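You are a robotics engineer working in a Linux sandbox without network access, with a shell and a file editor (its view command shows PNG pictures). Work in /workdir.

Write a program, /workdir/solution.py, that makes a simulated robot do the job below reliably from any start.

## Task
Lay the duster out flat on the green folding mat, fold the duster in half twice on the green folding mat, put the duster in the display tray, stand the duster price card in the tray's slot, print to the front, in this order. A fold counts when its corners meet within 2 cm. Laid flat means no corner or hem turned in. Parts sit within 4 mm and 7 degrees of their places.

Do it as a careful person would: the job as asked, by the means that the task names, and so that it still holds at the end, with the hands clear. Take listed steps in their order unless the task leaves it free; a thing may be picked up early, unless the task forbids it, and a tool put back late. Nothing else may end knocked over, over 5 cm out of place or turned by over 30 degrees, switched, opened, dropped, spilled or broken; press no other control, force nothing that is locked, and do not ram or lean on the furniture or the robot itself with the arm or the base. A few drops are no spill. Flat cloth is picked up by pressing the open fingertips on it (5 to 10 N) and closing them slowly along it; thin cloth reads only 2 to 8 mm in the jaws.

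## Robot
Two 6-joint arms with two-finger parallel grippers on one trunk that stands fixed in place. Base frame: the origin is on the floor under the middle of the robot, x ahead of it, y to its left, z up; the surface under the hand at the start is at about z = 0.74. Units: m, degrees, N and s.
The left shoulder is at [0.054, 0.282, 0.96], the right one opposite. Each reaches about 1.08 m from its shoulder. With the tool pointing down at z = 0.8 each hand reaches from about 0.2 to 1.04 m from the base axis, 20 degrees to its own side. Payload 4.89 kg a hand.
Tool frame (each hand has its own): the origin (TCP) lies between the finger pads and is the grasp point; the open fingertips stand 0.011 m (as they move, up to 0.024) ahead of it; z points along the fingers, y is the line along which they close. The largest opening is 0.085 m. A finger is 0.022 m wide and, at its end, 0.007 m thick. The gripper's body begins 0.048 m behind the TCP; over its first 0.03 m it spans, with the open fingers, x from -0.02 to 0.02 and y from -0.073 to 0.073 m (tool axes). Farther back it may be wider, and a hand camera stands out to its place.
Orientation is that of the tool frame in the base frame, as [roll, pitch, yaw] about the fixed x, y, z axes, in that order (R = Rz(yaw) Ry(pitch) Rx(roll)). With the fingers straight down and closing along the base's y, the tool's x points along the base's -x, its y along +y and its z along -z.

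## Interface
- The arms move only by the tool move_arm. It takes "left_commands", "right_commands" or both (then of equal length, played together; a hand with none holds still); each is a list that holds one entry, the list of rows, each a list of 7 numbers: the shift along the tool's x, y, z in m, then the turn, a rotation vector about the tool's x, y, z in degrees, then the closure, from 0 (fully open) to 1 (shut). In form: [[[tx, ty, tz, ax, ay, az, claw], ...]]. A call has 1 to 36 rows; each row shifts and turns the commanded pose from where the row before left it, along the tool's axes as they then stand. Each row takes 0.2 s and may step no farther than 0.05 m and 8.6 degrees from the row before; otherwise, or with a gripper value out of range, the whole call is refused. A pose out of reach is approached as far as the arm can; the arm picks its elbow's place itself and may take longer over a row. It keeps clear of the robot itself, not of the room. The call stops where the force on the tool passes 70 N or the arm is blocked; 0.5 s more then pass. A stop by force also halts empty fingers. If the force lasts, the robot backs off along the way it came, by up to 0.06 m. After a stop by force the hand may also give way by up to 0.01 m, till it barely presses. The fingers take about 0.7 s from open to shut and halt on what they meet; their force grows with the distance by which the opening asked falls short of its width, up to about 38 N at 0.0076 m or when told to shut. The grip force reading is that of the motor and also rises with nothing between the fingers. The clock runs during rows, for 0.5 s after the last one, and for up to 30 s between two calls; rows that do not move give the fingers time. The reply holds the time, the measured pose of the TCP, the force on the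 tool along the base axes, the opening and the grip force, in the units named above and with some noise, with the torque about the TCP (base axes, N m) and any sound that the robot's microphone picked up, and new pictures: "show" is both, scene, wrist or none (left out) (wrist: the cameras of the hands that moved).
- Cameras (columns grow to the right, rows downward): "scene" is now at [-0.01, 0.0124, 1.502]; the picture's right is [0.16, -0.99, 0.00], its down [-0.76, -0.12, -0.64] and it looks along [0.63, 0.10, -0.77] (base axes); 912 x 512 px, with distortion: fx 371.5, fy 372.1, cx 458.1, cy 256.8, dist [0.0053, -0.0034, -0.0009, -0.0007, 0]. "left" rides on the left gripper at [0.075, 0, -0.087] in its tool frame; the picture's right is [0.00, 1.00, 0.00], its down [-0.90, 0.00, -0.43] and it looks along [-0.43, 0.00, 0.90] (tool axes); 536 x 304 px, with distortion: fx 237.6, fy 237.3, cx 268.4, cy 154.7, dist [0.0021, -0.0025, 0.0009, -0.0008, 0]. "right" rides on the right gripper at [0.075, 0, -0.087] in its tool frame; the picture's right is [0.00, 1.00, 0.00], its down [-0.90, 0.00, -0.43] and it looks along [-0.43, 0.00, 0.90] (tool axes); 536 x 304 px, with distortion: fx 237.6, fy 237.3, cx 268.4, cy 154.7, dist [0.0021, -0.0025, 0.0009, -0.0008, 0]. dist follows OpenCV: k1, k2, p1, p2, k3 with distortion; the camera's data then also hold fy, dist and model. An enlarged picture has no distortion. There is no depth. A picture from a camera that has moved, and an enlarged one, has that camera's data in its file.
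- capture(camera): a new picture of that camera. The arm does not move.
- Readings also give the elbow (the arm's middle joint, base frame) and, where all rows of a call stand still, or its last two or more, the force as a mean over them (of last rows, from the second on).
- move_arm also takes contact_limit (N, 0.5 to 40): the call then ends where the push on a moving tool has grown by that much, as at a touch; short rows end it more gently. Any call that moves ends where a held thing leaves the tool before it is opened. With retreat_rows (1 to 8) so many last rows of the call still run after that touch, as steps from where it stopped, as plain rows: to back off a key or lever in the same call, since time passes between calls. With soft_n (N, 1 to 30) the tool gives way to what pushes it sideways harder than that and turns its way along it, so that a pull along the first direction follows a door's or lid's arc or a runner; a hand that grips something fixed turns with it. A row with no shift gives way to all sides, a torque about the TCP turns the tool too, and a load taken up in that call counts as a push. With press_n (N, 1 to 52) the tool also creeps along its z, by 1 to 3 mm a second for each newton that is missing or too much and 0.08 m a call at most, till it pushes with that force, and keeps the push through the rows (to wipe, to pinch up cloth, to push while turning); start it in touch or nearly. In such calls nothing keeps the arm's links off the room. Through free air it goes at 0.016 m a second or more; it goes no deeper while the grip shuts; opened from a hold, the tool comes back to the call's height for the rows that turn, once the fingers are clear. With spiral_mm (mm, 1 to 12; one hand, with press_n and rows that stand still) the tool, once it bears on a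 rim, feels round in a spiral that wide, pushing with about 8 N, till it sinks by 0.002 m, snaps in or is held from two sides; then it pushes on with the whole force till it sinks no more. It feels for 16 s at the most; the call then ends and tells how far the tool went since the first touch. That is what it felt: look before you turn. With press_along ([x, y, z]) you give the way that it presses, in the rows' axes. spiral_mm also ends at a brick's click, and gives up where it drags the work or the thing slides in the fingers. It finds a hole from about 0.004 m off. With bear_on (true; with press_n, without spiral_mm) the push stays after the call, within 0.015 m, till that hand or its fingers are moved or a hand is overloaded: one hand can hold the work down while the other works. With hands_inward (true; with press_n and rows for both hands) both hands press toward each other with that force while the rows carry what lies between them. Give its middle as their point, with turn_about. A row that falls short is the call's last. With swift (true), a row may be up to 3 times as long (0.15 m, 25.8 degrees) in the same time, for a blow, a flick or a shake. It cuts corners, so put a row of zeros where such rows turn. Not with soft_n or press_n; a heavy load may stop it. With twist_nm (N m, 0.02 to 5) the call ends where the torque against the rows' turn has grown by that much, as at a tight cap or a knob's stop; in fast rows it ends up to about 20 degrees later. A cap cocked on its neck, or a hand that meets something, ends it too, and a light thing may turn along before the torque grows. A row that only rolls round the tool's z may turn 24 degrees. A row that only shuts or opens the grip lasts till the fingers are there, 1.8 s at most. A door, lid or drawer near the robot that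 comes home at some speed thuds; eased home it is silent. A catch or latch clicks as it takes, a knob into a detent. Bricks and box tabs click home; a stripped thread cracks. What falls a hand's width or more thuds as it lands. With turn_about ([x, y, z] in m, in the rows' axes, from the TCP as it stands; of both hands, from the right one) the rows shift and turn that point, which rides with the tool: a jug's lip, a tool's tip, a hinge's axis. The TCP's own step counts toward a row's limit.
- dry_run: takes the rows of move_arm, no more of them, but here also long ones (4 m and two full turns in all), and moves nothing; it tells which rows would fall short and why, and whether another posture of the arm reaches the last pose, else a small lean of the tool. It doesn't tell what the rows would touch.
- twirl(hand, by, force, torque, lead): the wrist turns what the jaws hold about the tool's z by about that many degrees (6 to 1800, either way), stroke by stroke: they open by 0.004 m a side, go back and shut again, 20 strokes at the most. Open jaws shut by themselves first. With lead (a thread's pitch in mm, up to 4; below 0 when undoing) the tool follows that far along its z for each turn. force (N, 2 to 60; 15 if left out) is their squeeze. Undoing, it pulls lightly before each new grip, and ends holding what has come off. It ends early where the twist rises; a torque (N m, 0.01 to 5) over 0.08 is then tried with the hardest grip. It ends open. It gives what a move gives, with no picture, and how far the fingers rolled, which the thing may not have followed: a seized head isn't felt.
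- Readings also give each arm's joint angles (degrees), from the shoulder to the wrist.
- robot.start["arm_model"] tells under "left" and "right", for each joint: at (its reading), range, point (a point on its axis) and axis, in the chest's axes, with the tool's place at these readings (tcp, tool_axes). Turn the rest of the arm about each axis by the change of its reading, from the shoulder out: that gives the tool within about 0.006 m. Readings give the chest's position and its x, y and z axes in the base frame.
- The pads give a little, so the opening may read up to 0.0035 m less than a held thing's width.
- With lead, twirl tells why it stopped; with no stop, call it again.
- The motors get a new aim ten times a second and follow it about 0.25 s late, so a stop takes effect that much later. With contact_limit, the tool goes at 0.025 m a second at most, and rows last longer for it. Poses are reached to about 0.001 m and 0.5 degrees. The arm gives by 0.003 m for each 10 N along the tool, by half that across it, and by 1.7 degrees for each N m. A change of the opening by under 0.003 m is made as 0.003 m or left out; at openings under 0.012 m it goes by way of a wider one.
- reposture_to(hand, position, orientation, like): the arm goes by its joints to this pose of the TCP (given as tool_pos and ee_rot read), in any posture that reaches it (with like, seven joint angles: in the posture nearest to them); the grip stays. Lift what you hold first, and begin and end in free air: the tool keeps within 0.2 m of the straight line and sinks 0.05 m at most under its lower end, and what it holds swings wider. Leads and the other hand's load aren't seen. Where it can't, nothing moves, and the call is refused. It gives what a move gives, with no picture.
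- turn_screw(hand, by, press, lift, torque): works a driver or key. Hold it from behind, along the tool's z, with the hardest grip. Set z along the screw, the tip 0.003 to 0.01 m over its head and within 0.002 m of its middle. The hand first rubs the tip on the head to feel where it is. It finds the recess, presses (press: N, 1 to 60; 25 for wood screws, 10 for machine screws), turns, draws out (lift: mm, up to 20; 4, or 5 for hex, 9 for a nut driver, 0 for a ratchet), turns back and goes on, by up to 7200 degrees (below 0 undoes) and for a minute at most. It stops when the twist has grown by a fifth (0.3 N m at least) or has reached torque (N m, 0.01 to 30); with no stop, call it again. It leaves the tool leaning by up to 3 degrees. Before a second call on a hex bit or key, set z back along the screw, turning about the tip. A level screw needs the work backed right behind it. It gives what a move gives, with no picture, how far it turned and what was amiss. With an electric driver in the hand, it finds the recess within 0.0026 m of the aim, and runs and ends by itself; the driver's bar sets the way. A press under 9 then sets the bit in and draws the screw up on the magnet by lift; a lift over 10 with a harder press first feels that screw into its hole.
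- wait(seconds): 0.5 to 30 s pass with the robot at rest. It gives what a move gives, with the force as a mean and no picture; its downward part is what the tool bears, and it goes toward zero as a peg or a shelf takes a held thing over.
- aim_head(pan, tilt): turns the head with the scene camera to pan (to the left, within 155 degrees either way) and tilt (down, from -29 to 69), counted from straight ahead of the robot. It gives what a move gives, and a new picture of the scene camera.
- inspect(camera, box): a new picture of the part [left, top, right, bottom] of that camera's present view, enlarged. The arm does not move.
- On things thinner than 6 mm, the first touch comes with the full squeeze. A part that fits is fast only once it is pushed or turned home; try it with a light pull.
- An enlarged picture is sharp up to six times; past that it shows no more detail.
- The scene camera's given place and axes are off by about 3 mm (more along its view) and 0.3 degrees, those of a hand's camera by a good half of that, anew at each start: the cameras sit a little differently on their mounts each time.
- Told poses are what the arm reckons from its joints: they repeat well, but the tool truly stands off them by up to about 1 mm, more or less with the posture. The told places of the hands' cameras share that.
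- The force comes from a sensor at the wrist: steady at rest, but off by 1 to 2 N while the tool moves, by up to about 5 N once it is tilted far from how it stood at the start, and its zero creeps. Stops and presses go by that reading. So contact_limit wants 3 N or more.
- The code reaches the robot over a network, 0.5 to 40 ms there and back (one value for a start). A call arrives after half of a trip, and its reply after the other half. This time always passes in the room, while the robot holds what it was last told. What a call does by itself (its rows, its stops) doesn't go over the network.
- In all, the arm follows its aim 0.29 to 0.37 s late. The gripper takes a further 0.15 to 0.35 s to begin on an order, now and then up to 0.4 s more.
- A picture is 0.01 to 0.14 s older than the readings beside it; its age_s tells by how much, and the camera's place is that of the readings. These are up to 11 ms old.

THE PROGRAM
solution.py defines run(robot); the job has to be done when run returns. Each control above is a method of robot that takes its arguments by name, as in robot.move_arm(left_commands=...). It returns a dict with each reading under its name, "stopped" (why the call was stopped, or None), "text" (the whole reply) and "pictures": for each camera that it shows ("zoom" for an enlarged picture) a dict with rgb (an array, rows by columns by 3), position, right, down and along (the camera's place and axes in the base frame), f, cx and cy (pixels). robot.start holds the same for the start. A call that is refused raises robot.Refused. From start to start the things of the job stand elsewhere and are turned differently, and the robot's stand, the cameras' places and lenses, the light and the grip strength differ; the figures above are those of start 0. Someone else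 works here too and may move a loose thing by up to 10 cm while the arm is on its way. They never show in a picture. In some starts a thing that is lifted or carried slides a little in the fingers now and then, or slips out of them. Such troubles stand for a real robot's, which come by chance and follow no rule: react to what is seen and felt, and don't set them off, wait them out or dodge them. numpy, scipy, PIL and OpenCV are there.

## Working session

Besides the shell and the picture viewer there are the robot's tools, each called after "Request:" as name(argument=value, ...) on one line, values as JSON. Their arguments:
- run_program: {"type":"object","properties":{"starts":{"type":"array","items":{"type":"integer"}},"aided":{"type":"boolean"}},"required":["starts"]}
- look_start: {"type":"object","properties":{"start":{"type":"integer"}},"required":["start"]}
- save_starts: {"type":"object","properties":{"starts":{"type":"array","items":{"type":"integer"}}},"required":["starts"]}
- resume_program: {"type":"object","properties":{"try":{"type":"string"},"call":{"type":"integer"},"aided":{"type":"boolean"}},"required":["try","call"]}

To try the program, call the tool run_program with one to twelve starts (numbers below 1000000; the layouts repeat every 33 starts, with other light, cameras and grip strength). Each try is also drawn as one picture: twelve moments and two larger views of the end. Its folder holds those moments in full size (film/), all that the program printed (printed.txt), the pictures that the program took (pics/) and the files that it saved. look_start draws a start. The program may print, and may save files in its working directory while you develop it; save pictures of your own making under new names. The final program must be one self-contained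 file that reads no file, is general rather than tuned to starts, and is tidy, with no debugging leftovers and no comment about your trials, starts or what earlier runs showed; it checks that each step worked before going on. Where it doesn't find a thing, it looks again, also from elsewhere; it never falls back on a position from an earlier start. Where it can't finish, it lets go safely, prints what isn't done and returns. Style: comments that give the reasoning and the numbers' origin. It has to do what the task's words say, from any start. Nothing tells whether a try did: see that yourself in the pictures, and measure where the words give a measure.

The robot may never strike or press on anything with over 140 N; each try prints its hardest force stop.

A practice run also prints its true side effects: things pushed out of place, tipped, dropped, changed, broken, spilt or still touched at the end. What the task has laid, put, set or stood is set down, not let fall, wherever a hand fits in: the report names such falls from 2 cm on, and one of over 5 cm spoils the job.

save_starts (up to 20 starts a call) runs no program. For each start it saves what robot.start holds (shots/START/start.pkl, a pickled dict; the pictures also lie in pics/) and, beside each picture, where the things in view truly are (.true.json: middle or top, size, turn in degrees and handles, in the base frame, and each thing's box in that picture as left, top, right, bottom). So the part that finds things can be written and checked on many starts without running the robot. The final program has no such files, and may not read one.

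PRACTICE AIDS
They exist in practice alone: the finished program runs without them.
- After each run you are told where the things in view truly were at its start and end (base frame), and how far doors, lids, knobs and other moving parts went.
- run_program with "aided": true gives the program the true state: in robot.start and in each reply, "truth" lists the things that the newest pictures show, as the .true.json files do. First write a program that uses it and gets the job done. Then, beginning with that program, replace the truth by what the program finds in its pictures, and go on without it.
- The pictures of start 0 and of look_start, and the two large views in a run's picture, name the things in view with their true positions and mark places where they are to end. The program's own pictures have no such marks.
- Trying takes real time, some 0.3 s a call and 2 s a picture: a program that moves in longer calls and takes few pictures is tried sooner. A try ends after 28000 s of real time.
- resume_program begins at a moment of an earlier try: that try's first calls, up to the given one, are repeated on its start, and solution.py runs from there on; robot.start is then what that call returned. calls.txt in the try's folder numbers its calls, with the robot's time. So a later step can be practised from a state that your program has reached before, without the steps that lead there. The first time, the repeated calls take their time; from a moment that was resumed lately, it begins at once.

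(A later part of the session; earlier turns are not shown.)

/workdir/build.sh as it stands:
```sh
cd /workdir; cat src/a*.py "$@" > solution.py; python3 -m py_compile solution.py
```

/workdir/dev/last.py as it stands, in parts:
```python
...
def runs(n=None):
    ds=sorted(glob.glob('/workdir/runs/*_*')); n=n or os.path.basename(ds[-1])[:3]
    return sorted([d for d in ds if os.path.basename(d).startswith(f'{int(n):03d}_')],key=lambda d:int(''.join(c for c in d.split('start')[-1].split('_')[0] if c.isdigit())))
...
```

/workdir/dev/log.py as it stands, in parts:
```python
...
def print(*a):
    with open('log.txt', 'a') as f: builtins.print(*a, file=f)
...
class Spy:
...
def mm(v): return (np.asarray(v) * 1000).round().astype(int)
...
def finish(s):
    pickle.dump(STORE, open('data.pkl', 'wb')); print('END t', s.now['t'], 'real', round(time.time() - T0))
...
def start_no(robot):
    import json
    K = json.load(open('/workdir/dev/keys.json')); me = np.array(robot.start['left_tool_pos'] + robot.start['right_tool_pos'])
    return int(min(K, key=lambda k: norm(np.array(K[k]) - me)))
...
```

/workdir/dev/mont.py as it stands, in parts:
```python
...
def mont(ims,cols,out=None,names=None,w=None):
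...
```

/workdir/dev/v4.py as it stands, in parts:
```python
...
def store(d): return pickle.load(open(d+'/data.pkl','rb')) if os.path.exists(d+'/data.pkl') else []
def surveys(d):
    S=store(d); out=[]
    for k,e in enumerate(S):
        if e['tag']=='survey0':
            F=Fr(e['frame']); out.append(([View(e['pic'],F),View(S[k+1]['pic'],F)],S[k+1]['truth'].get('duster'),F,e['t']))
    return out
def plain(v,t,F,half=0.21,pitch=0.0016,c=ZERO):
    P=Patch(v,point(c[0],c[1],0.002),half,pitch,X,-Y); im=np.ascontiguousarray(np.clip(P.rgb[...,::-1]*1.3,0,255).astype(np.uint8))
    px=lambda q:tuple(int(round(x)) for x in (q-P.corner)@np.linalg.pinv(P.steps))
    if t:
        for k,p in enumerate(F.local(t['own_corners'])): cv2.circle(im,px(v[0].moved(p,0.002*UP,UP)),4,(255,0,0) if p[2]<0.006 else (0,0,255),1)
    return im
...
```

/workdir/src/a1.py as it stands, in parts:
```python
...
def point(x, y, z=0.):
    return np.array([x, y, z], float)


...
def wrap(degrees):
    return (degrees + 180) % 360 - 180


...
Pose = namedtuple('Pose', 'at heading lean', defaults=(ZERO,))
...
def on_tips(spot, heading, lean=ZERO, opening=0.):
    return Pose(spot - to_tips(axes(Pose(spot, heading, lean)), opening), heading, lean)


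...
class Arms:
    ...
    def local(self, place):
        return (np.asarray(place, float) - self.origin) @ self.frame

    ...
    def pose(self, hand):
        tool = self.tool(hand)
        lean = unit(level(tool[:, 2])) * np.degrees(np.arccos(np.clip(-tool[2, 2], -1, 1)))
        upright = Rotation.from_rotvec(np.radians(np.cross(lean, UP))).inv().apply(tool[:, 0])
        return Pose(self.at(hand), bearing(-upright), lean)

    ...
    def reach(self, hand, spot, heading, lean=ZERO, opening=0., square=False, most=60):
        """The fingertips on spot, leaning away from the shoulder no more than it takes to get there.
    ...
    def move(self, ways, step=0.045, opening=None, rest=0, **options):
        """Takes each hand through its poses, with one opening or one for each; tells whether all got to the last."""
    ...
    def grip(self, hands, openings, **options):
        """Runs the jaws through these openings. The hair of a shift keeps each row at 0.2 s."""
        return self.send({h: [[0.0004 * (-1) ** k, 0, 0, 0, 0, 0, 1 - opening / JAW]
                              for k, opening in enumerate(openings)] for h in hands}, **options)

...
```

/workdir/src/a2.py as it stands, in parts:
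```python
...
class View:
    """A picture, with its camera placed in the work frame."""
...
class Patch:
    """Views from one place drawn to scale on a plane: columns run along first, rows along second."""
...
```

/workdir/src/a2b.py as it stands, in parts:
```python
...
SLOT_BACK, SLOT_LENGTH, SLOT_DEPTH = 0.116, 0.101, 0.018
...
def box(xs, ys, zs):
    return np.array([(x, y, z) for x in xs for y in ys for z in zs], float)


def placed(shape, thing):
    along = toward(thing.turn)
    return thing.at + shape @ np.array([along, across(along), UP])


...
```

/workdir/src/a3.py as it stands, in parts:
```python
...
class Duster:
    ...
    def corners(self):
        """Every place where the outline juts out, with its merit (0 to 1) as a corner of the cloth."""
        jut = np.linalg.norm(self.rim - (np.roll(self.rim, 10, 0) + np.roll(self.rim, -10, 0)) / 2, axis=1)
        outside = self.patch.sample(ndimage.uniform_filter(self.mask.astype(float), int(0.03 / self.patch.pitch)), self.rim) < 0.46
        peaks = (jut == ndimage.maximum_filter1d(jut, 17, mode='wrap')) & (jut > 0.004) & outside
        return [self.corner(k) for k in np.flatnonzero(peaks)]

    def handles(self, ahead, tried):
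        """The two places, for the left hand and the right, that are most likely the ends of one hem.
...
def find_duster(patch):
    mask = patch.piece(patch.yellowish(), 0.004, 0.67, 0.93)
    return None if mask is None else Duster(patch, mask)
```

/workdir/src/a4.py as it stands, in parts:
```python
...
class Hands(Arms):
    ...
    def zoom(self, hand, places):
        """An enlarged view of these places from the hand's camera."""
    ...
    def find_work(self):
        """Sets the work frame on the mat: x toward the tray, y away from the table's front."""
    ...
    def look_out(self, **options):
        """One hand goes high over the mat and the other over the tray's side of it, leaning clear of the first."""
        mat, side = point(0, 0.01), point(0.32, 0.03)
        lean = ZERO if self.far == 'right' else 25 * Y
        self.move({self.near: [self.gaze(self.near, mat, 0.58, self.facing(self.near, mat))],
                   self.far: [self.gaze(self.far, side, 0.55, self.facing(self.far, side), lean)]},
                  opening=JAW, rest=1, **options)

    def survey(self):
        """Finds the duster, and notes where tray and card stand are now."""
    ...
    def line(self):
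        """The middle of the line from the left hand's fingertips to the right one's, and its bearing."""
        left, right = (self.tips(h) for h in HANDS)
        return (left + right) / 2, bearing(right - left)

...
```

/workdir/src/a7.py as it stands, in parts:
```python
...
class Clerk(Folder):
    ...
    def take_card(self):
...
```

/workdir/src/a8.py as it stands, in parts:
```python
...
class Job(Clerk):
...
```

View /workdir/view/v.png

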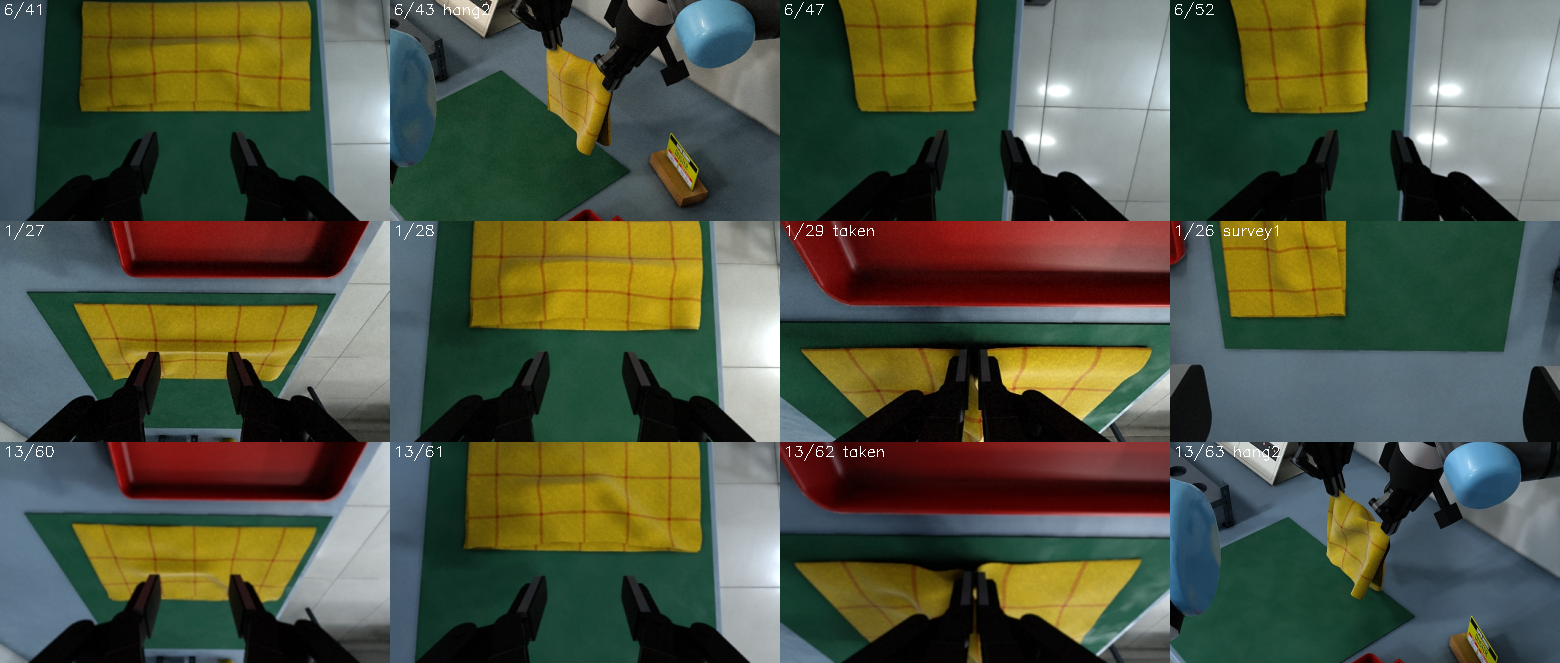

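```bash
cd /workdir; cat > dev/v11.py <<'E'
from v4 import *
ims=[];nm=[]
for spec in sys.argv[2:]:
    s,ks=spec.split(':'); Q=surveys(f'/workdir/runs/{int(sys.argv[1]):03d}_start{s}')
    for k in map(int,ks.split(',')):
        v,t,F,tt=Q[k]; D=find_duster(Patch(v,point(0,0.03,0.002),0.32)); im=plain(v,t,F,half=0.2,pitch=0.0018)
        px=lambda q:(int((q[0]+0.2)/0.0018),int((0.2-q[1])/0.0018))
        for c in D.corners(): cv2.putText(im,'%d'%(c.merit*10),px(c.at),0,0.45,(255,255,255),1)
        try:
            a,b=D.handles(135,[point(-0.14,0.135),point(0.14,0.135)]); cv2.arrowedLine(im,px(a.at),px(b.at),(255,0,255),1,tipLength=0.05)
        except Setback: pass
        ims.append(im); nm.append(f'{s}/{k}')
mont(ims,7,'/workdir/view/v.png',nm)
E
python3 dev/v11.py 53 11:13,14,15,16,17,18,19 14:6,7,8,11,12,18,19 16:3,4,5,6,7,9,10 16:15,16,17,19 13:2,3,4
```

```text
(no output)
```

View /workdir/view/v.png

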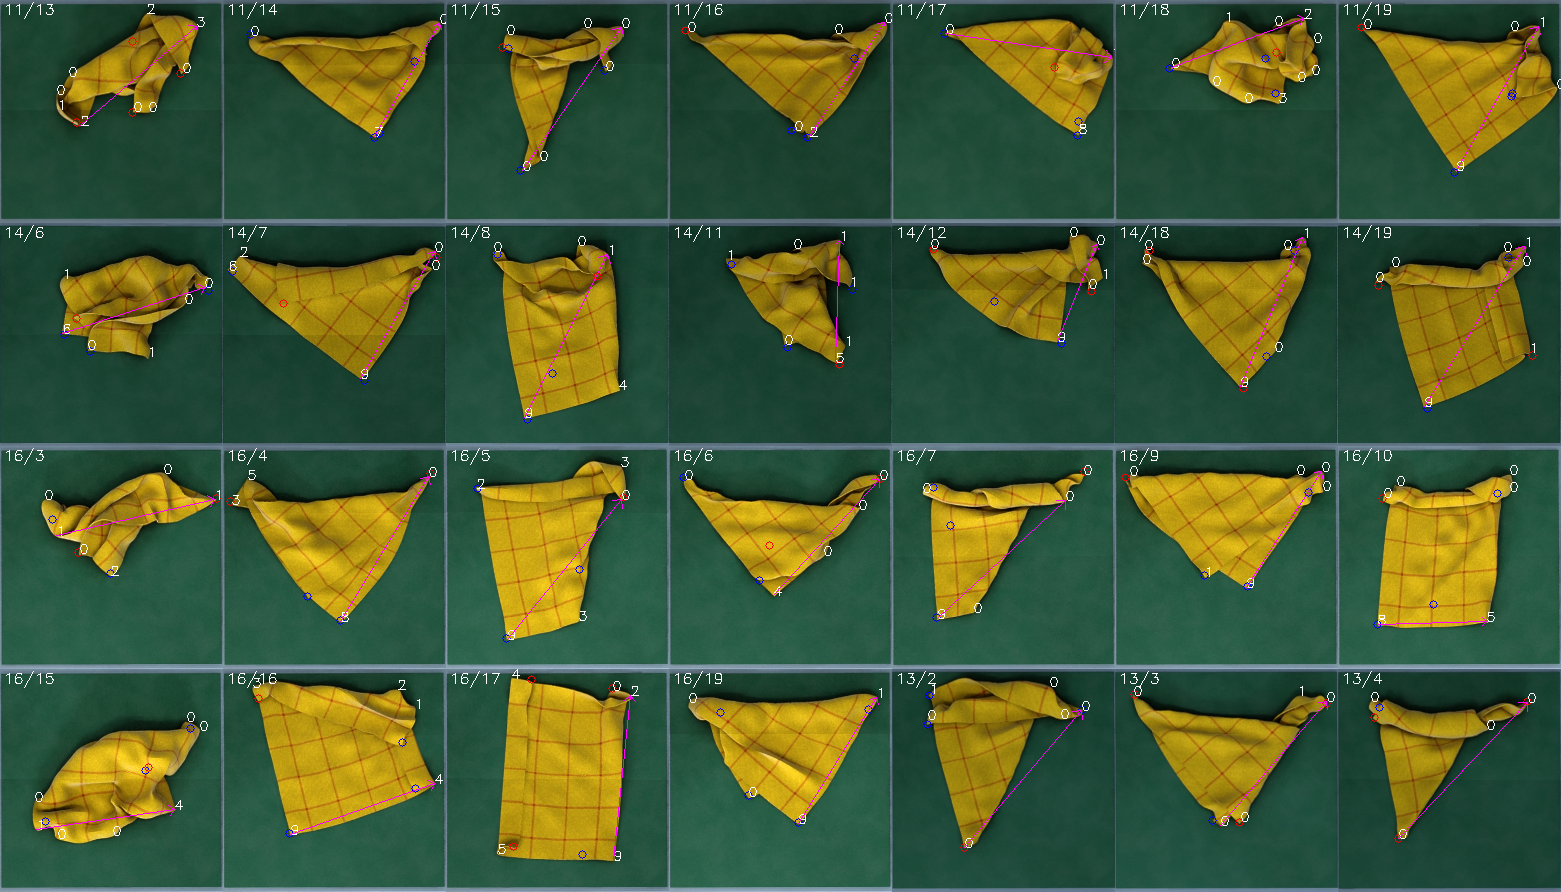

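```bash
cd /workdir; cat > dev/k9.py <<'E'
STARTS = [0, 1, 2, 3, 4, 5, 10, 13, 16, 19, 26, 27]
def dry(s, ways):
    rows, _ = s.rows(ways, 0.2)
    r = s.robot.dry_run(**{h + '_commands': [[[float(x) for x in row] + [0.] for row in rows[h]]] for h in rows})
    return r
def run(robot):
    s = Job(Spy(robot)); k = STARTS.index(start_no(robot))
    try:
        s.find_work(); d = s.survey()
        if k == 0:
            for a, b in (((-0.13, 0.22), (0.1, 0.05)), ((-0.13, 0.1), (0.13, 0.1))):
                r = dry(s, {'left': [s.reach('left', point(*a), 180)], 'right': [s.reach('right', point(*b), 180)]}); print({k: v for k, v in r.items() if k not in ('pictures', 'truth')})
        s.take_card()
        f = (0.15, 0.3, 0.5, 0.7)[k % 4]; a = s.pose('right'); b = s.reach('right', placed(point(0, SLOT_BACK + 0.012, 0.13), s.tray), s.tray.turn + 180)
        s.move({'right': [Pose(a.at + f * (b.at - a.at), a.heading + f * wrap(b.heading - a.heading))]}, step=0.03); s.grip(['right'], [0.03] * 4)
        s.look_out(); s.zoom('right', box((0.08, 0.52), (-0.25, 0.42), (0,))); STORE[-1]['tag'] = 'drop'
        t = TRUTH['duster price card']; print('card', f, mm(s.local(t['centre'])), t['yaw'] + 135, t['tilt'], t['foot_top_z'], 'stand', mm(s.stand.at), round(s.stand.turn))
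        if k < 6:
            s.move({'right': [Pose(point(0.5, 0.15, 0.2), 180)]})
            for h in (90, -90):
                for L in (60, 75, 90):
                    r = dry(s, {'right': [on_tips(point(0.48, 0.15, 0), h, -L * X, 0.04)]}); print(' dry', h, L, r['text'][:200].replace('\n', '|'))
    except Exception as e:
        print('FAIL', traceback.format_exc()[-700:])
    finish(s)
E
sh build.sh dev/log.py dev/k9.py
```

```text
(no output)
```

Request:
run_program(starts=[0,1,2,3,4,5,10,13,16,19,26,27], aided=true)

```text
start 0: the program ran to its end; ended at 27 s after 24 calls; force stops 0; side effects: none; picture: runs/054_start0/film.png
truly, at the start (base frame, m): duster middle [0.859, 0.192, 0.759], its own corners [[0.842, 0.275, 0.743], [0.771, 0.186, 0.743], [0.803, 0.039, 0.743], [0.993, 0.248, 0.743]], 41% lying open; green folding mat top [0.776, 0.206, 0.742], turned -135.0 degrees; tray top [0.497, 0.005, 0.744], turned -135.0 degrees; duster price card middle [0.64, -0.088, 0.782], turned -139.0 degrees; card stand middle [0.641, -0.089, 0.752], turned -139.0 degrees; display tray middle [0.502, 0.001, 0.765], turned -135.0 degrees
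truly, at the end (base frame, m): duster middle [0.859, 0.192, 0.759], its own corners [[0.842, 0.275, 0.743], [0.771, 0.186, 0.743], [0.803, 0.039, 0.743], [0.993, 0.248, 0.743]], 41% lying open; green folding mat top [0.776, 0.206, 0.742], turned -135.0 degrees; tray top [0.497, 0.005, 0.744], turned -135.0 degrees; duster price card middle [0.617, -0.074, 0.781], turned -135.0 degrees; card stand middle [0.641, -0.089, 0.752], turned -139.0 degrees; display tray middle [0.502, 0.001, 0.765], turned -135.0 degrees

start 1: the program ran to its end; ended at 28 s after 22 calls; force stops 0; side effects: none; picture: runs/054_start1/film.png
truly, at the start (base frame, m): duster middle [0.764, 0.121, 0.76], its own corners [[0.751, 0.203, 0.743], [0.676, 0.111, 0.743], [0.725, -0.034, 0.743], [0.89, 0.171, 0.743]], 40% lying open; green folding mat top [0.741, 0.171, 0.742], turned -135.0 degrees; tray top [0.462, -0.03, 0.744], turned -135.0 degrees; duster price card middle [0.617, -0.2, 0.782], turned -162.0 degrees; card stand middle [0.618, -0.201, 0.752], turned -162.0 degrees; travel bottle middle [0.858, 0.457, 0.793], turned -163.0 degrees; display tray middle [0.466, -0.035, 0.765], turned -135.0 degrees; price ticket middle [0.946, 0.412, 0.808], turned -135.0 degrees; travel bottle middle [0.9, 0.521, 0.793], turned -150.0 degrees
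truly, at the end (base frame, m): duster middle [0.764, 0.121, 0.76], its own corners [[0.751, 0.203, 0.743], [0.676, 0.111, 0.743], [0.725, -0.034, 0.743], [0.89, 0.171, 0.743]], 40% lying open; green folding mat top [0.741, 0.171, 0.742], turned -135.0 degrees; tray top [0.462, -0.03, 0.744], turned -135.0 degrees; duster price card middle [0.603, -0.134, 0.741], turned -152.0 degrees; card stand middle [0.619, -0.204, 0.752], turned -162.0 degrees; display tray middle [0.466, -0.035, 0.765], turned -135.0 degrees

start 2: the program ran to its end; ended at 27 s after 22 calls; force stops 0; side effects: none; picture: runs/054_start2/film.png
truly, at the start (base frame, m): duster middle [0.822, 0.109, 0.759], its own corners [[0.817, 0.201, 0.743], [0.739, 0.115, 0.743], [0.775, -0.041, 0.743], [0.933, 0.146, 0.743]], 40% lying open; green folding mat top [0.741, 0.171, 0.742], turned -135.0 degrees; tray top [0.462, -0.03, 0.744], turned -135.0 degrees; duster price card middle [0.655, -0.168, 0.782], turned -154.0 degrees; card stand middle [0.656, -0.169, 0.752], turned -154.0 degrees; display tray middle [0.466, -0.035, 0.765], turned -135.0 degrees; travel bottle middle [0.858, 0.457, 0.793], turned -163.0 degrees; price ticket middle [0.946, 0.412, 0.808], turned -135.0 degrees; travel bottle middle [0.9, 0.521, 0.793], turned -150.0 degrees
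truly, at the end (base frame, m): duster middle [0.822, 0.109, 0.759], its own corners [[0.817, 0.201, 0.743], [0.739, 0.115, 0.743], [0.775, -0.041, 0.743], [0.933, 0.146, 0.743]], 40% lying open; green folding mat top [0.741, 0.171, 0.742], turned -135.0 degrees; tray top [0.462, -0.03, 0.744], turned -135.0 degrees; duster price card middle [0.619, -0.165, 0.765], turned -148.0 degrees; card stand middle [0.658, -0.173, 0.752], turned -154.0 degrees; display tray middle [0.466, -0.035, 0.765], turned -135.0 degrees

start 3: the program ran to its end; ended at 18 s after 11 calls; force stops 0; side effects: none; picture: runs/054_start3/film.png
truly, at the start (base frame, m): duster middle [0.828, 0.201, 0.758], its own corners [[0.81, 0.28, 0.743], [0.762, 0.182, 0.743], [0.777, 0.057, 0.743], [0.955, 0.217, 0.743]], 39% lying open; green folding mat top [0.741, 0.242, 0.742], turned -135.0 degrees; tray top [0.462, 0.04, 0.744], turned -135.0 degrees; duster price card middle [0.711, -0.144, 0.782], turned -156.0 degrees; card stand middle [0.711, -0.145, 0.752], turned -156.0 degrees; travel bottle middle [0.858, 0.528, 0.793], turned -163.0 degrees; travel bottle middle [0.9, 0.592, 0.793], turned -150.0 degrees; price ticket middle [0.946, 0.483, 0.808], turned -135.0 degrees; display tray middle [0.466, 0.036, 0.765], turned -135.0 degrees; travel bottle middle [0.964, 0.634, 0.793], turned -95.0 degrees; price ticket middle [1.007, 0.543, 0.808], turned -135.0 degrees
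truly, at the end (base frame, m): duster middle [0.828, 0.201, 0.758], its own corners [[0.81, 0.28, 0.743], [0.762, 0.182, 0.743], [0.777, 0.057, 0.743], [0.955, 0.217, 0.743]], 39% lying open; green folding mat top [0.741, 0.242, 0.742], turned -135.0 degrees; tray top [0.462, 0.04, 0.744], turned -135.0 degrees; duster price card middle [0.713, -0.146, 0.782], turned -158.0 degrees; card stand middle [0.712, -0.146, 0.752], turned -158.0 degrees; display tray middle [0.466, 0.036, 0.765], turned -135.0 degrees

start 4: the program ran to its end; ended at 26 s after 22 calls; force stops 0; side effects: none; picture: runs/054_start4/film.png
truly, at the start (base frame, m): duster middle [0.746, 0.137, 0.761], its own corners [[0.751, 0.217, 0.744], [0.653, 0.128, 0.759], [0.66, 0.037, 0.743], [0.793, 0.139, 0.772]], 36% lying open; green folding mat top [0.741, 0.171, 0.742], turned -135.0 degrees; tray top [0.462, -0.03, 0.744], turned -135.0 degrees; duster price card middle [0.693, -0.192, 0.782], turned -100.0 degrees; display tray middle [0.466, -0.035, 0.765], turned -135.0 degrees; travel bottle middle [0.858, 0.457, 0.793], turned -163.0 degrees; card stand middle [0.694, -0.192, 0.752], turned -100.0 degrees; travel bottle middle [0.9, 0.521, 0.793], turned -150.0 degrees; price ticket middle [0.946, 0.412, 0.808], turned -135.0 degrees
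truly, at the end (base frame, m): duster middle [0.746, 0.137, 0.761], its own corners [[0.751, 0.217, 0.744], [0.653, 0.128, 0.759], [0.66, 0.037, 0.743], [0.793, 0.139, 0.772]], 36% lying open; green folding mat top [0.741, 0.171, 0.742], turned -135.0 degrees; tray top [0.462, -0.03, 0.744], turned -135.0 degrees; duster price card middle [0.634, -0.172, 0.741], turned -103.0 degrees; card stand middle [0.697, -0.193, 0.752], turned -99.0 degrees; display tray middle [0.466, -0.035, 0.765], turned -135.0 degrees

start 5: the program ran to its end; ended at 27 s after 22 calls; force stops 0; side effects: none; picture: runs/054_start5/film.png
truly, at the start (base frame, m): duster middle [0.819, 0.295, 0.759], its own corners [[0.809, 0.38, 0.743], [0.731, 0.296, 0.743], [0.758, 0.161, 0.743], [0.937, 0.325, 0.743]], 41% lying open; green folding mat top [0.741, 0.313, 0.742], turned -135.0 degrees; tray top [0.462, 0.111, 0.744], turned -135.0 degrees; duster price card middle [0.662, -0.053, 0.782], turned -164.0 degrees; card stand middle [0.662, -0.054, 0.752], turned -164.0 degrees; display tray middle [0.466, 0.107, 0.765], turned -135.0 degrees; travel bottle middle [0.858, 0.599, 0.793], turned -163.0 degrees; price ticket middle [0.946, 0.553, 0.808], turned -135.0 degrees; travel bottle middle [0.9, 0.663, 0.793], turned -150.0 degrees
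truly, at the end (base frame, m): duster middle [0.819, 0.295, 0.759], its own corners [[0.809, 0.38, 0.743], [0.731, 0.296, 0.743], [0.758, 0.161, 0.743], [0.937, 0.325, 0.743]], 41% lying open; green folding mat top [0.741, 0.313, 0.742], turned -135.0 degrees; tray top [0.462, 0.111, 0.744], turned -135.0 degrees; duster price card middle [0.63, 0.012, 0.741], turned -158.0 degrees; card stand middle [0.662, -0.054, 0.752], turned -164.0 degrees; display tray middle [0.466, 0.107, 0.765], turned -135.0 degrees

start 10: the program ran to its end; ended at 24 s after 15 calls; force stops 0; side effects: none; picture: runs/054_start10/film.png
truly, at the start (base frame, m): duster middle [0.812, 0.047, 0.76], its own corners [[0.79, 0.128, 0.743], [0.717, 0.027, 0.768], [0.735, -0.073, 0.743], [0.92, 0.047, 0.741]], 40% lying open; green folding mat top [0.741, 0.171, 0.742], turned -135.0 degrees; tray top [0.462, -0.03, 0.744], turned -135.0 degrees; duster price card middle [0.578, -0.171, 0.782], turned -136.0 degrees; travel bottle middle [0.858, 0.457, 0.793], turned -163.0 degrees; card stand middle [0.579, -0.171, 0.752], turned -136.0 degrees; price ticket middle [0.946, 0.412, 0.808], turned -135.0 degrees; travel bottle middle [0.9, 0.521, 0.793], turned -150.0 degrees; price ticket middle [1.007, 0.473, 0.808], turned -135.0 degrees; travel bottle middle [0.964, 0.564, 0.793], turned -95.0 degrees; display tray middle [0.466, -0.035, 0.765], turned -135.0 degrees
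truly, at the end (base frame, m): duster middle [0.812, 0.047, 0.76], its own corners [[0.79, 0.128, 0.743], [0.717, 0.027, 0.768], [0.735, -0.073, 0.743], [0.92, 0.047, 0.741]], 40% lying open; green folding mat top [0.741, 0.171, 0.742], turned -135.0 degrees; tray top [0.462, -0.03, 0.744], turned -135.0 degrees; duster price card middle [0.558, -0.127, 0.77], turned -135.0 degrees; display tray middle [0.466, -0.035, 0.765], turned -135.0 degrees; card stand middle [0.579, -0.171, 0.752], turned -136.0 degrees

start 13: the program ran to its end; ended at 24 s after 15 calls; force stops 0; side effects: none; picture: runs/054_start13/film.png
truly, at the start (base frame, m): duster middle [0.862, 0.154, 0.758], its own corners [[0.874, 0.239, 0.743], [0.773, 0.191, 0.759], [0.733, 0.058, 0.743], [1.007, 0.105, 0.741]], 38% lying open; green folding mat top [0.776, 0.206, 0.742], turned -135.0 degrees; tray top [0.497, 0.005, 0.744], turned -135.0 degrees; duster price card middle [0.662, -0.179, 0.782], turned -158.0 degrees; card stand middle [0.662, -0.18, 0.752], turned -158.0 degrees; travel bottle middle [0.893, 0.493, 0.793], turned -163.0 degrees; display tray middle [0.502, 0.001, 0.765], turned -135.0 degrees; price ticket middle [0.981, 0.447, 0.808], turned -135.0 degrees; travel bottle middle [0.936, 0.556, 0.793], turned -150.0 degrees; price ticket middle [1.042, 0.508, 0.808], turned -135.0 degrees
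truly, at the end (base frame, m): duster middle [0.862, 0.154, 0.758], its own corners [[0.874, 0.239, 0.743], [0.773, 0.191, 0.759], [0.733, 0.058, 0.743], [1.007, 0.105, 0.741]], 38% lying open; green folding mat top [0.776, 0.206, 0.742], turned -135.0 degrees; tray top [0.497, 0.005, 0.744], turned -135.0 degrees; duster price card middle [0.61, -0.109, 0.741], turned -135.0 degrees; display tray middle [0.502, 0.001, 0.765], turned -135.0 degrees

start 16: the program ran to its end; ended at 23 s after 15 calls; force stops 0; side effects: none; picture: runs/054_start16/film.png
truly, at the start (base frame, m): duster middle [0.847, 0.173, 0.76], its own corners [[0.857, 0.248, 0.746], [0.759, 0.187, 0.743], [0.755, 0.061, 0.743], [0.996, 0.182, 0.741]], 37% lying open; green folding mat top [0.741, 0.242, 0.742], turned -135.0 degrees; tray top [0.462, 0.04, 0.744], turned -135.0 degrees; duster price card middle [0.583, -0.11, 0.782], turned -131.0 degrees; card stand middle [0.584, -0.111, 0.752], turned -131.0 degrees; display tray middle [0.466, 0.036, 0.765], turned -135.0 degrees; travel bottle middle [0.858, 0.528, 0.793], turned -163.0 degrees
truly, at the end (base frame, m): duster middle [0.847, 0.173, 0.76], its own corners [[0.857, 0.248, 0.746], [0.759, 0.187, 0.743], [0.755, 0.061, 0.743], [0.996, 0.182, 0.741]], 37% lying open; green folding mat top [0.741, 0.242, 0.742], turned -135.0 degrees; tray top [0.462, 0.04, 0.744], turned -135.0 degrees; duster price card middle [0.623, -0.14, 0.755], turned -130.0 degrees; display tray middle [0.466, 0.036, 0.765], turned -135.0 degrees; card stand middle [0.586, -0.112, 0.752], turned -130.0 degrees

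start 19: the program ran to its end; ended at 25 s after 15 calls; force stops 0; side effects: none; picture: runs/054_start19/film.png
truly, at the start (base frame, m): duster middle [0.761, 0.173, 0.76], its own corners [[0.756, 0.26, 0.743], [0.675, 0.177, 0.743], [0.677, 0.071, 0.743], [0.907, 0.177, 0.743]], 36% lying open; green folding mat top [0.741, 0.171, 0.742], turned -135.0 degrees; tray top [0.462, -0.03, 0.744], turned -135.0 degrees; duster price card middle [0.684, -0.215, 0.782], turned -142.0 degrees; card stand middle [0.685, -0.216, 0.752], turned -142.0 degrees; display tray middle [0.466, -0.035, 0.765], turned -135.0 degrees; travel bottle middle [0.858, 0.457, 0.793], turned -163.0 degrees
truly, at the end (base frame, m): duster middle [0.761, 0.173, 0.76], its own corners [[0.756, 0.26, 0.743], [0.675, 0.177, 0.743], [0.677, 0.071, 0.743], [0.907, 0.177, 0.743]], 36% lying open; green folding mat top [0.741, 0.171, 0.742], turned -135.0 degrees; tray top [0.462, -0.03, 0.744], turned -135.0 degrees; duster price card middle [0.661, -0.207, 0.765], turned -140.0 degrees; display tray middle [0.466, -0.035, 0.765], turned -135.0 degrees

start 26: the program ran to its end; ended at 23 s after 15 calls; force stops 0; side effects: none; picture: runs/054_start26/film.png
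truly, at the start (base frame, m): duster middle [0.755, 0.239, 0.761], its own corners [[0.753, 0.333, 0.743], [0.669, 0.209, 0.743], [0.69, 0.142, 0.743], [0.894, 0.255, 0.743]], 37% lying open; green folding mat top [0.741, 0.313, 0.742], turned -135.0 degrees; tray top [0.462, 0.111, 0.744], turned -135.0 degrees; duster price card middle [0.616, -0.026, 0.782], turned -139.0 degrees; card stand middle [0.616, -0.026, 0.752], turned -139.0 degrees; display tray middle [0.466, 0.107, 0.765], turned -135.0 degrees; travel bottle middle [0.858, 0.599, 0.793], turned -163.0 degrees; travel bottle middle [0.9, 0.663, 0.793], turned -150.0 degrees; price ticket middle [0.946, 0.553, 0.808], turned -135.0 degrees
truly, at the end (base frame, m): duster middle [0.755, 0.239, 0.761], its own corners [[0.753, 0.333, 0.743], [0.669, 0.209, 0.743], [0.69, 0.142, 0.743], [0.894, 0.255, 0.743]], 37% lying open; green folding mat top [0.741, 0.313, 0.742], turned -135.0 degrees; tray top [0.462, 0.111, 0.744], turned -135.0 degrees; duster price card middle [0.574, 0.01, 0.764], turned -136.0 degrees; display tray middle [0.466, 0.107, 0.765], turned -135.0 degrees

start 27: the program ran to its end; ended at 25 s after 15 calls; force stops 0; side effects: none; picture: runs/054_start27/film.png
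truly, at the start (base frame, m): duster middle [0.75, 0.107, 0.76], its own corners [[0.756, 0.193, 0.743], [0.657, 0.126, 0.743], [0.668, 0.005, 0.743], [0.885, 0.084, 0.743]], 40% lying open; green folding mat top [0.741, 0.171, 0.742], turned -135.0 degrees; tray top [0.462, -0.03, 0.744], turned -135.0 degrees; duster price card middle [0.633, -0.136, 0.782], turned -101.0 degrees; card stand middle [0.634, -0.136, 0.752], turned -101.0 degrees; travel bottle middle [0.858, 0.457, 0.793], turned -163.0 degrees; display tray middle [0.466, -0.035, 0.765], turned -135.0 degrees; price ticket middle [0.946, 0.412, 0.808], turned -135.0 degrees; travel bottle middle [0.9, 0.521, 0.793], turned -150.0 degrees
truly, at the end (base frame, m): duster middle [0.75, 0.107, 0.76], its own corners [[0.756, 0.193, 0.743], [0.657, 0.126, 0.743], [0.668, 0.005, 0.743], [0.885, 0.084, 0.743]], 40% lying open; green folding mat top [0.741, 0.171, 0.742], turned -135.0 degrees; tray top [0.462, -0.03, 0.744], turned -135.0 degrees; duster price card middle [0.592, -0.141, 0.758], turned -116.0 degrees; display tray middle [0.466, -0.035, 0.765], turned -135.0 degrees
```

```bash
cd /workdir; grep -h -E "^\{|^card|FAIL|Setback" runs/054_*/log.txt | cut -c1-700; grep -h dry runs/054_start{0,1,5}/log.txt | cut -c1-200; python3 - <<'E'
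import sys; sys.path.insert(0,'dev')
from v4 import *
ims=[];nm=[]
for d in runs('54'):
    for e in store(d):
        if e['tag']=='drop':
            F=Fr(e['frame']); P=Patch([View(e['pic'],F)],point(0.33,0.18,-0.002),(0.19,0.24),0.0015,X,-Y); im=np.ascontiguousarray(np.clip(P.rgb[...,::-1]*1.3,0,255).astype(np.uint8))
            x=int((0.47-0.14)/0.0015); y=int((0.42-0.39)/0.0015); cv2.line(im,(x,0),(x,60),(255,255,0),1); cv2.line(im,(x-60,y),(x,y),(255,255,0),1)
            ims.append(im); nm.append(d[-7:])
mont(ims,6,'/workdir/view/v.png',nm)
E
```

```text
{'stopped': None, 'text': 'every row is in reach', 'every row is in reach': ''}
{'stopped': None, 'text': 'every row is in reach', 'every row is in reach': ''}
card 0.15 [311  84  39] 0.0 62 [0.764, 0.799] stand [308 112   0] -4
card 0.3 [314 117  -1] -17.0 90 [0.74, 0.741] stand [352 178   0] -27
card 0.5 [341  83  28] 0.0 33 [0.74, 0.801] stand [361 129   0] -1
card 0.7 [341 108  -1] 0.0 90 [0.74, 0.741] stand [354 196   0] -23
card 0.15 [352 191  13] 5.0 114 [0.74, 0.77] stand [361 145   0] 4
card 0.3 [322 208  23] -5.0 90 [0.764, 0.765] stand [312 232   0] -7
card 0.5 [322 152  23] -13.0 90 [0.764, 0.765] stand [302 183   0] -19
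card 0.5 [331  98  22] -1.0 50 [0.74, 0.787] stand [329 154   0] -3
card 0.7 [326 117  16] 19.0 69 [0.74, 0.777] stand [294 144   0] 35
FAIL Traceback (most recent call last):
    raise Setback('the card is not in the fingers')
<run_path>.Setback: the card is not in the fingers
card 0.15 [316 171  -1] 32.0 90 [0.74, 0.741] stand [288 232   0] 36
card 0.3 [296 132  -1] -23.0 90 [0.74, 0.741] stand [321 201   0] -29
 dry 90 60 every row is in reach
 dry 90 75 every row is in reach
 dry 90 90 right hand would fall short: row 15, 16 (row 15: joint 4 at its end (1 is at the shoulder); short by 0.004 m and 3.0 degrees; another posture of the arm reaches the last pose)
 dry -90 60 every row is in reach
 dry -90 75 every row is in reach
 dry -90 90 right hand would fall short: row 15, 16 (row 15: joint 4 at its end (1 is at the shoulder); short by 0.004 m and 3.0 degrees; another posture of the arm reaches the last pose)
 dry 90 60 every row is in reach
 dry 90 75 right hand would fall short: row 13, 14, 15 (row 13: the arm would meet the robot's body; short by 0.005 m and 3.0 degrees; no clear posture reaches the last pose from here; it does with th
 dry 90 90 right hand would fall short: row 12, 13, 14, 15, 16 (row 12: the arm would meet the robot's body; short by 0.005 m and 3.0 degrees; another posture of the arm reaches the last pose)
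 dry -90 60 every row is in reach
 dry -90 75 right hand would fall short: row 13, 14, 15 (row 13: the arm would meet the robot's body; short by 0.005 m and 3.0 degrees; no clear posture reaches the last pose from here; it does with t
 dry -90 90 right hand would fall short: row 12, 13, 14, 15, 16 (row 12: the arm would meet the robot's body; short by 0.005 m and 3.0 degrees; another posture of the arm reaches the last pose)
 dry 90 60 every row is in reach
 dry 90 75 every row is in reach
 dry 90 90 right hand would fall short: row 14, 15, 16 (row 14: joint 4 at its end (1 is at the shoulder); short by 0.006 m and 4.0 degrees; another posture of the arm reaches the last pose)
 dry -90 60 every row is in reach
 dry -90 75 every row is in reach
 dry -90 90 right hand would fall short: row 14, 15, 16 (row 14: joint 4 at its end (1 is at the shoulder); short by 0.006 m and 4.0 degrees; another posture of the arm reaches the last pose)
```

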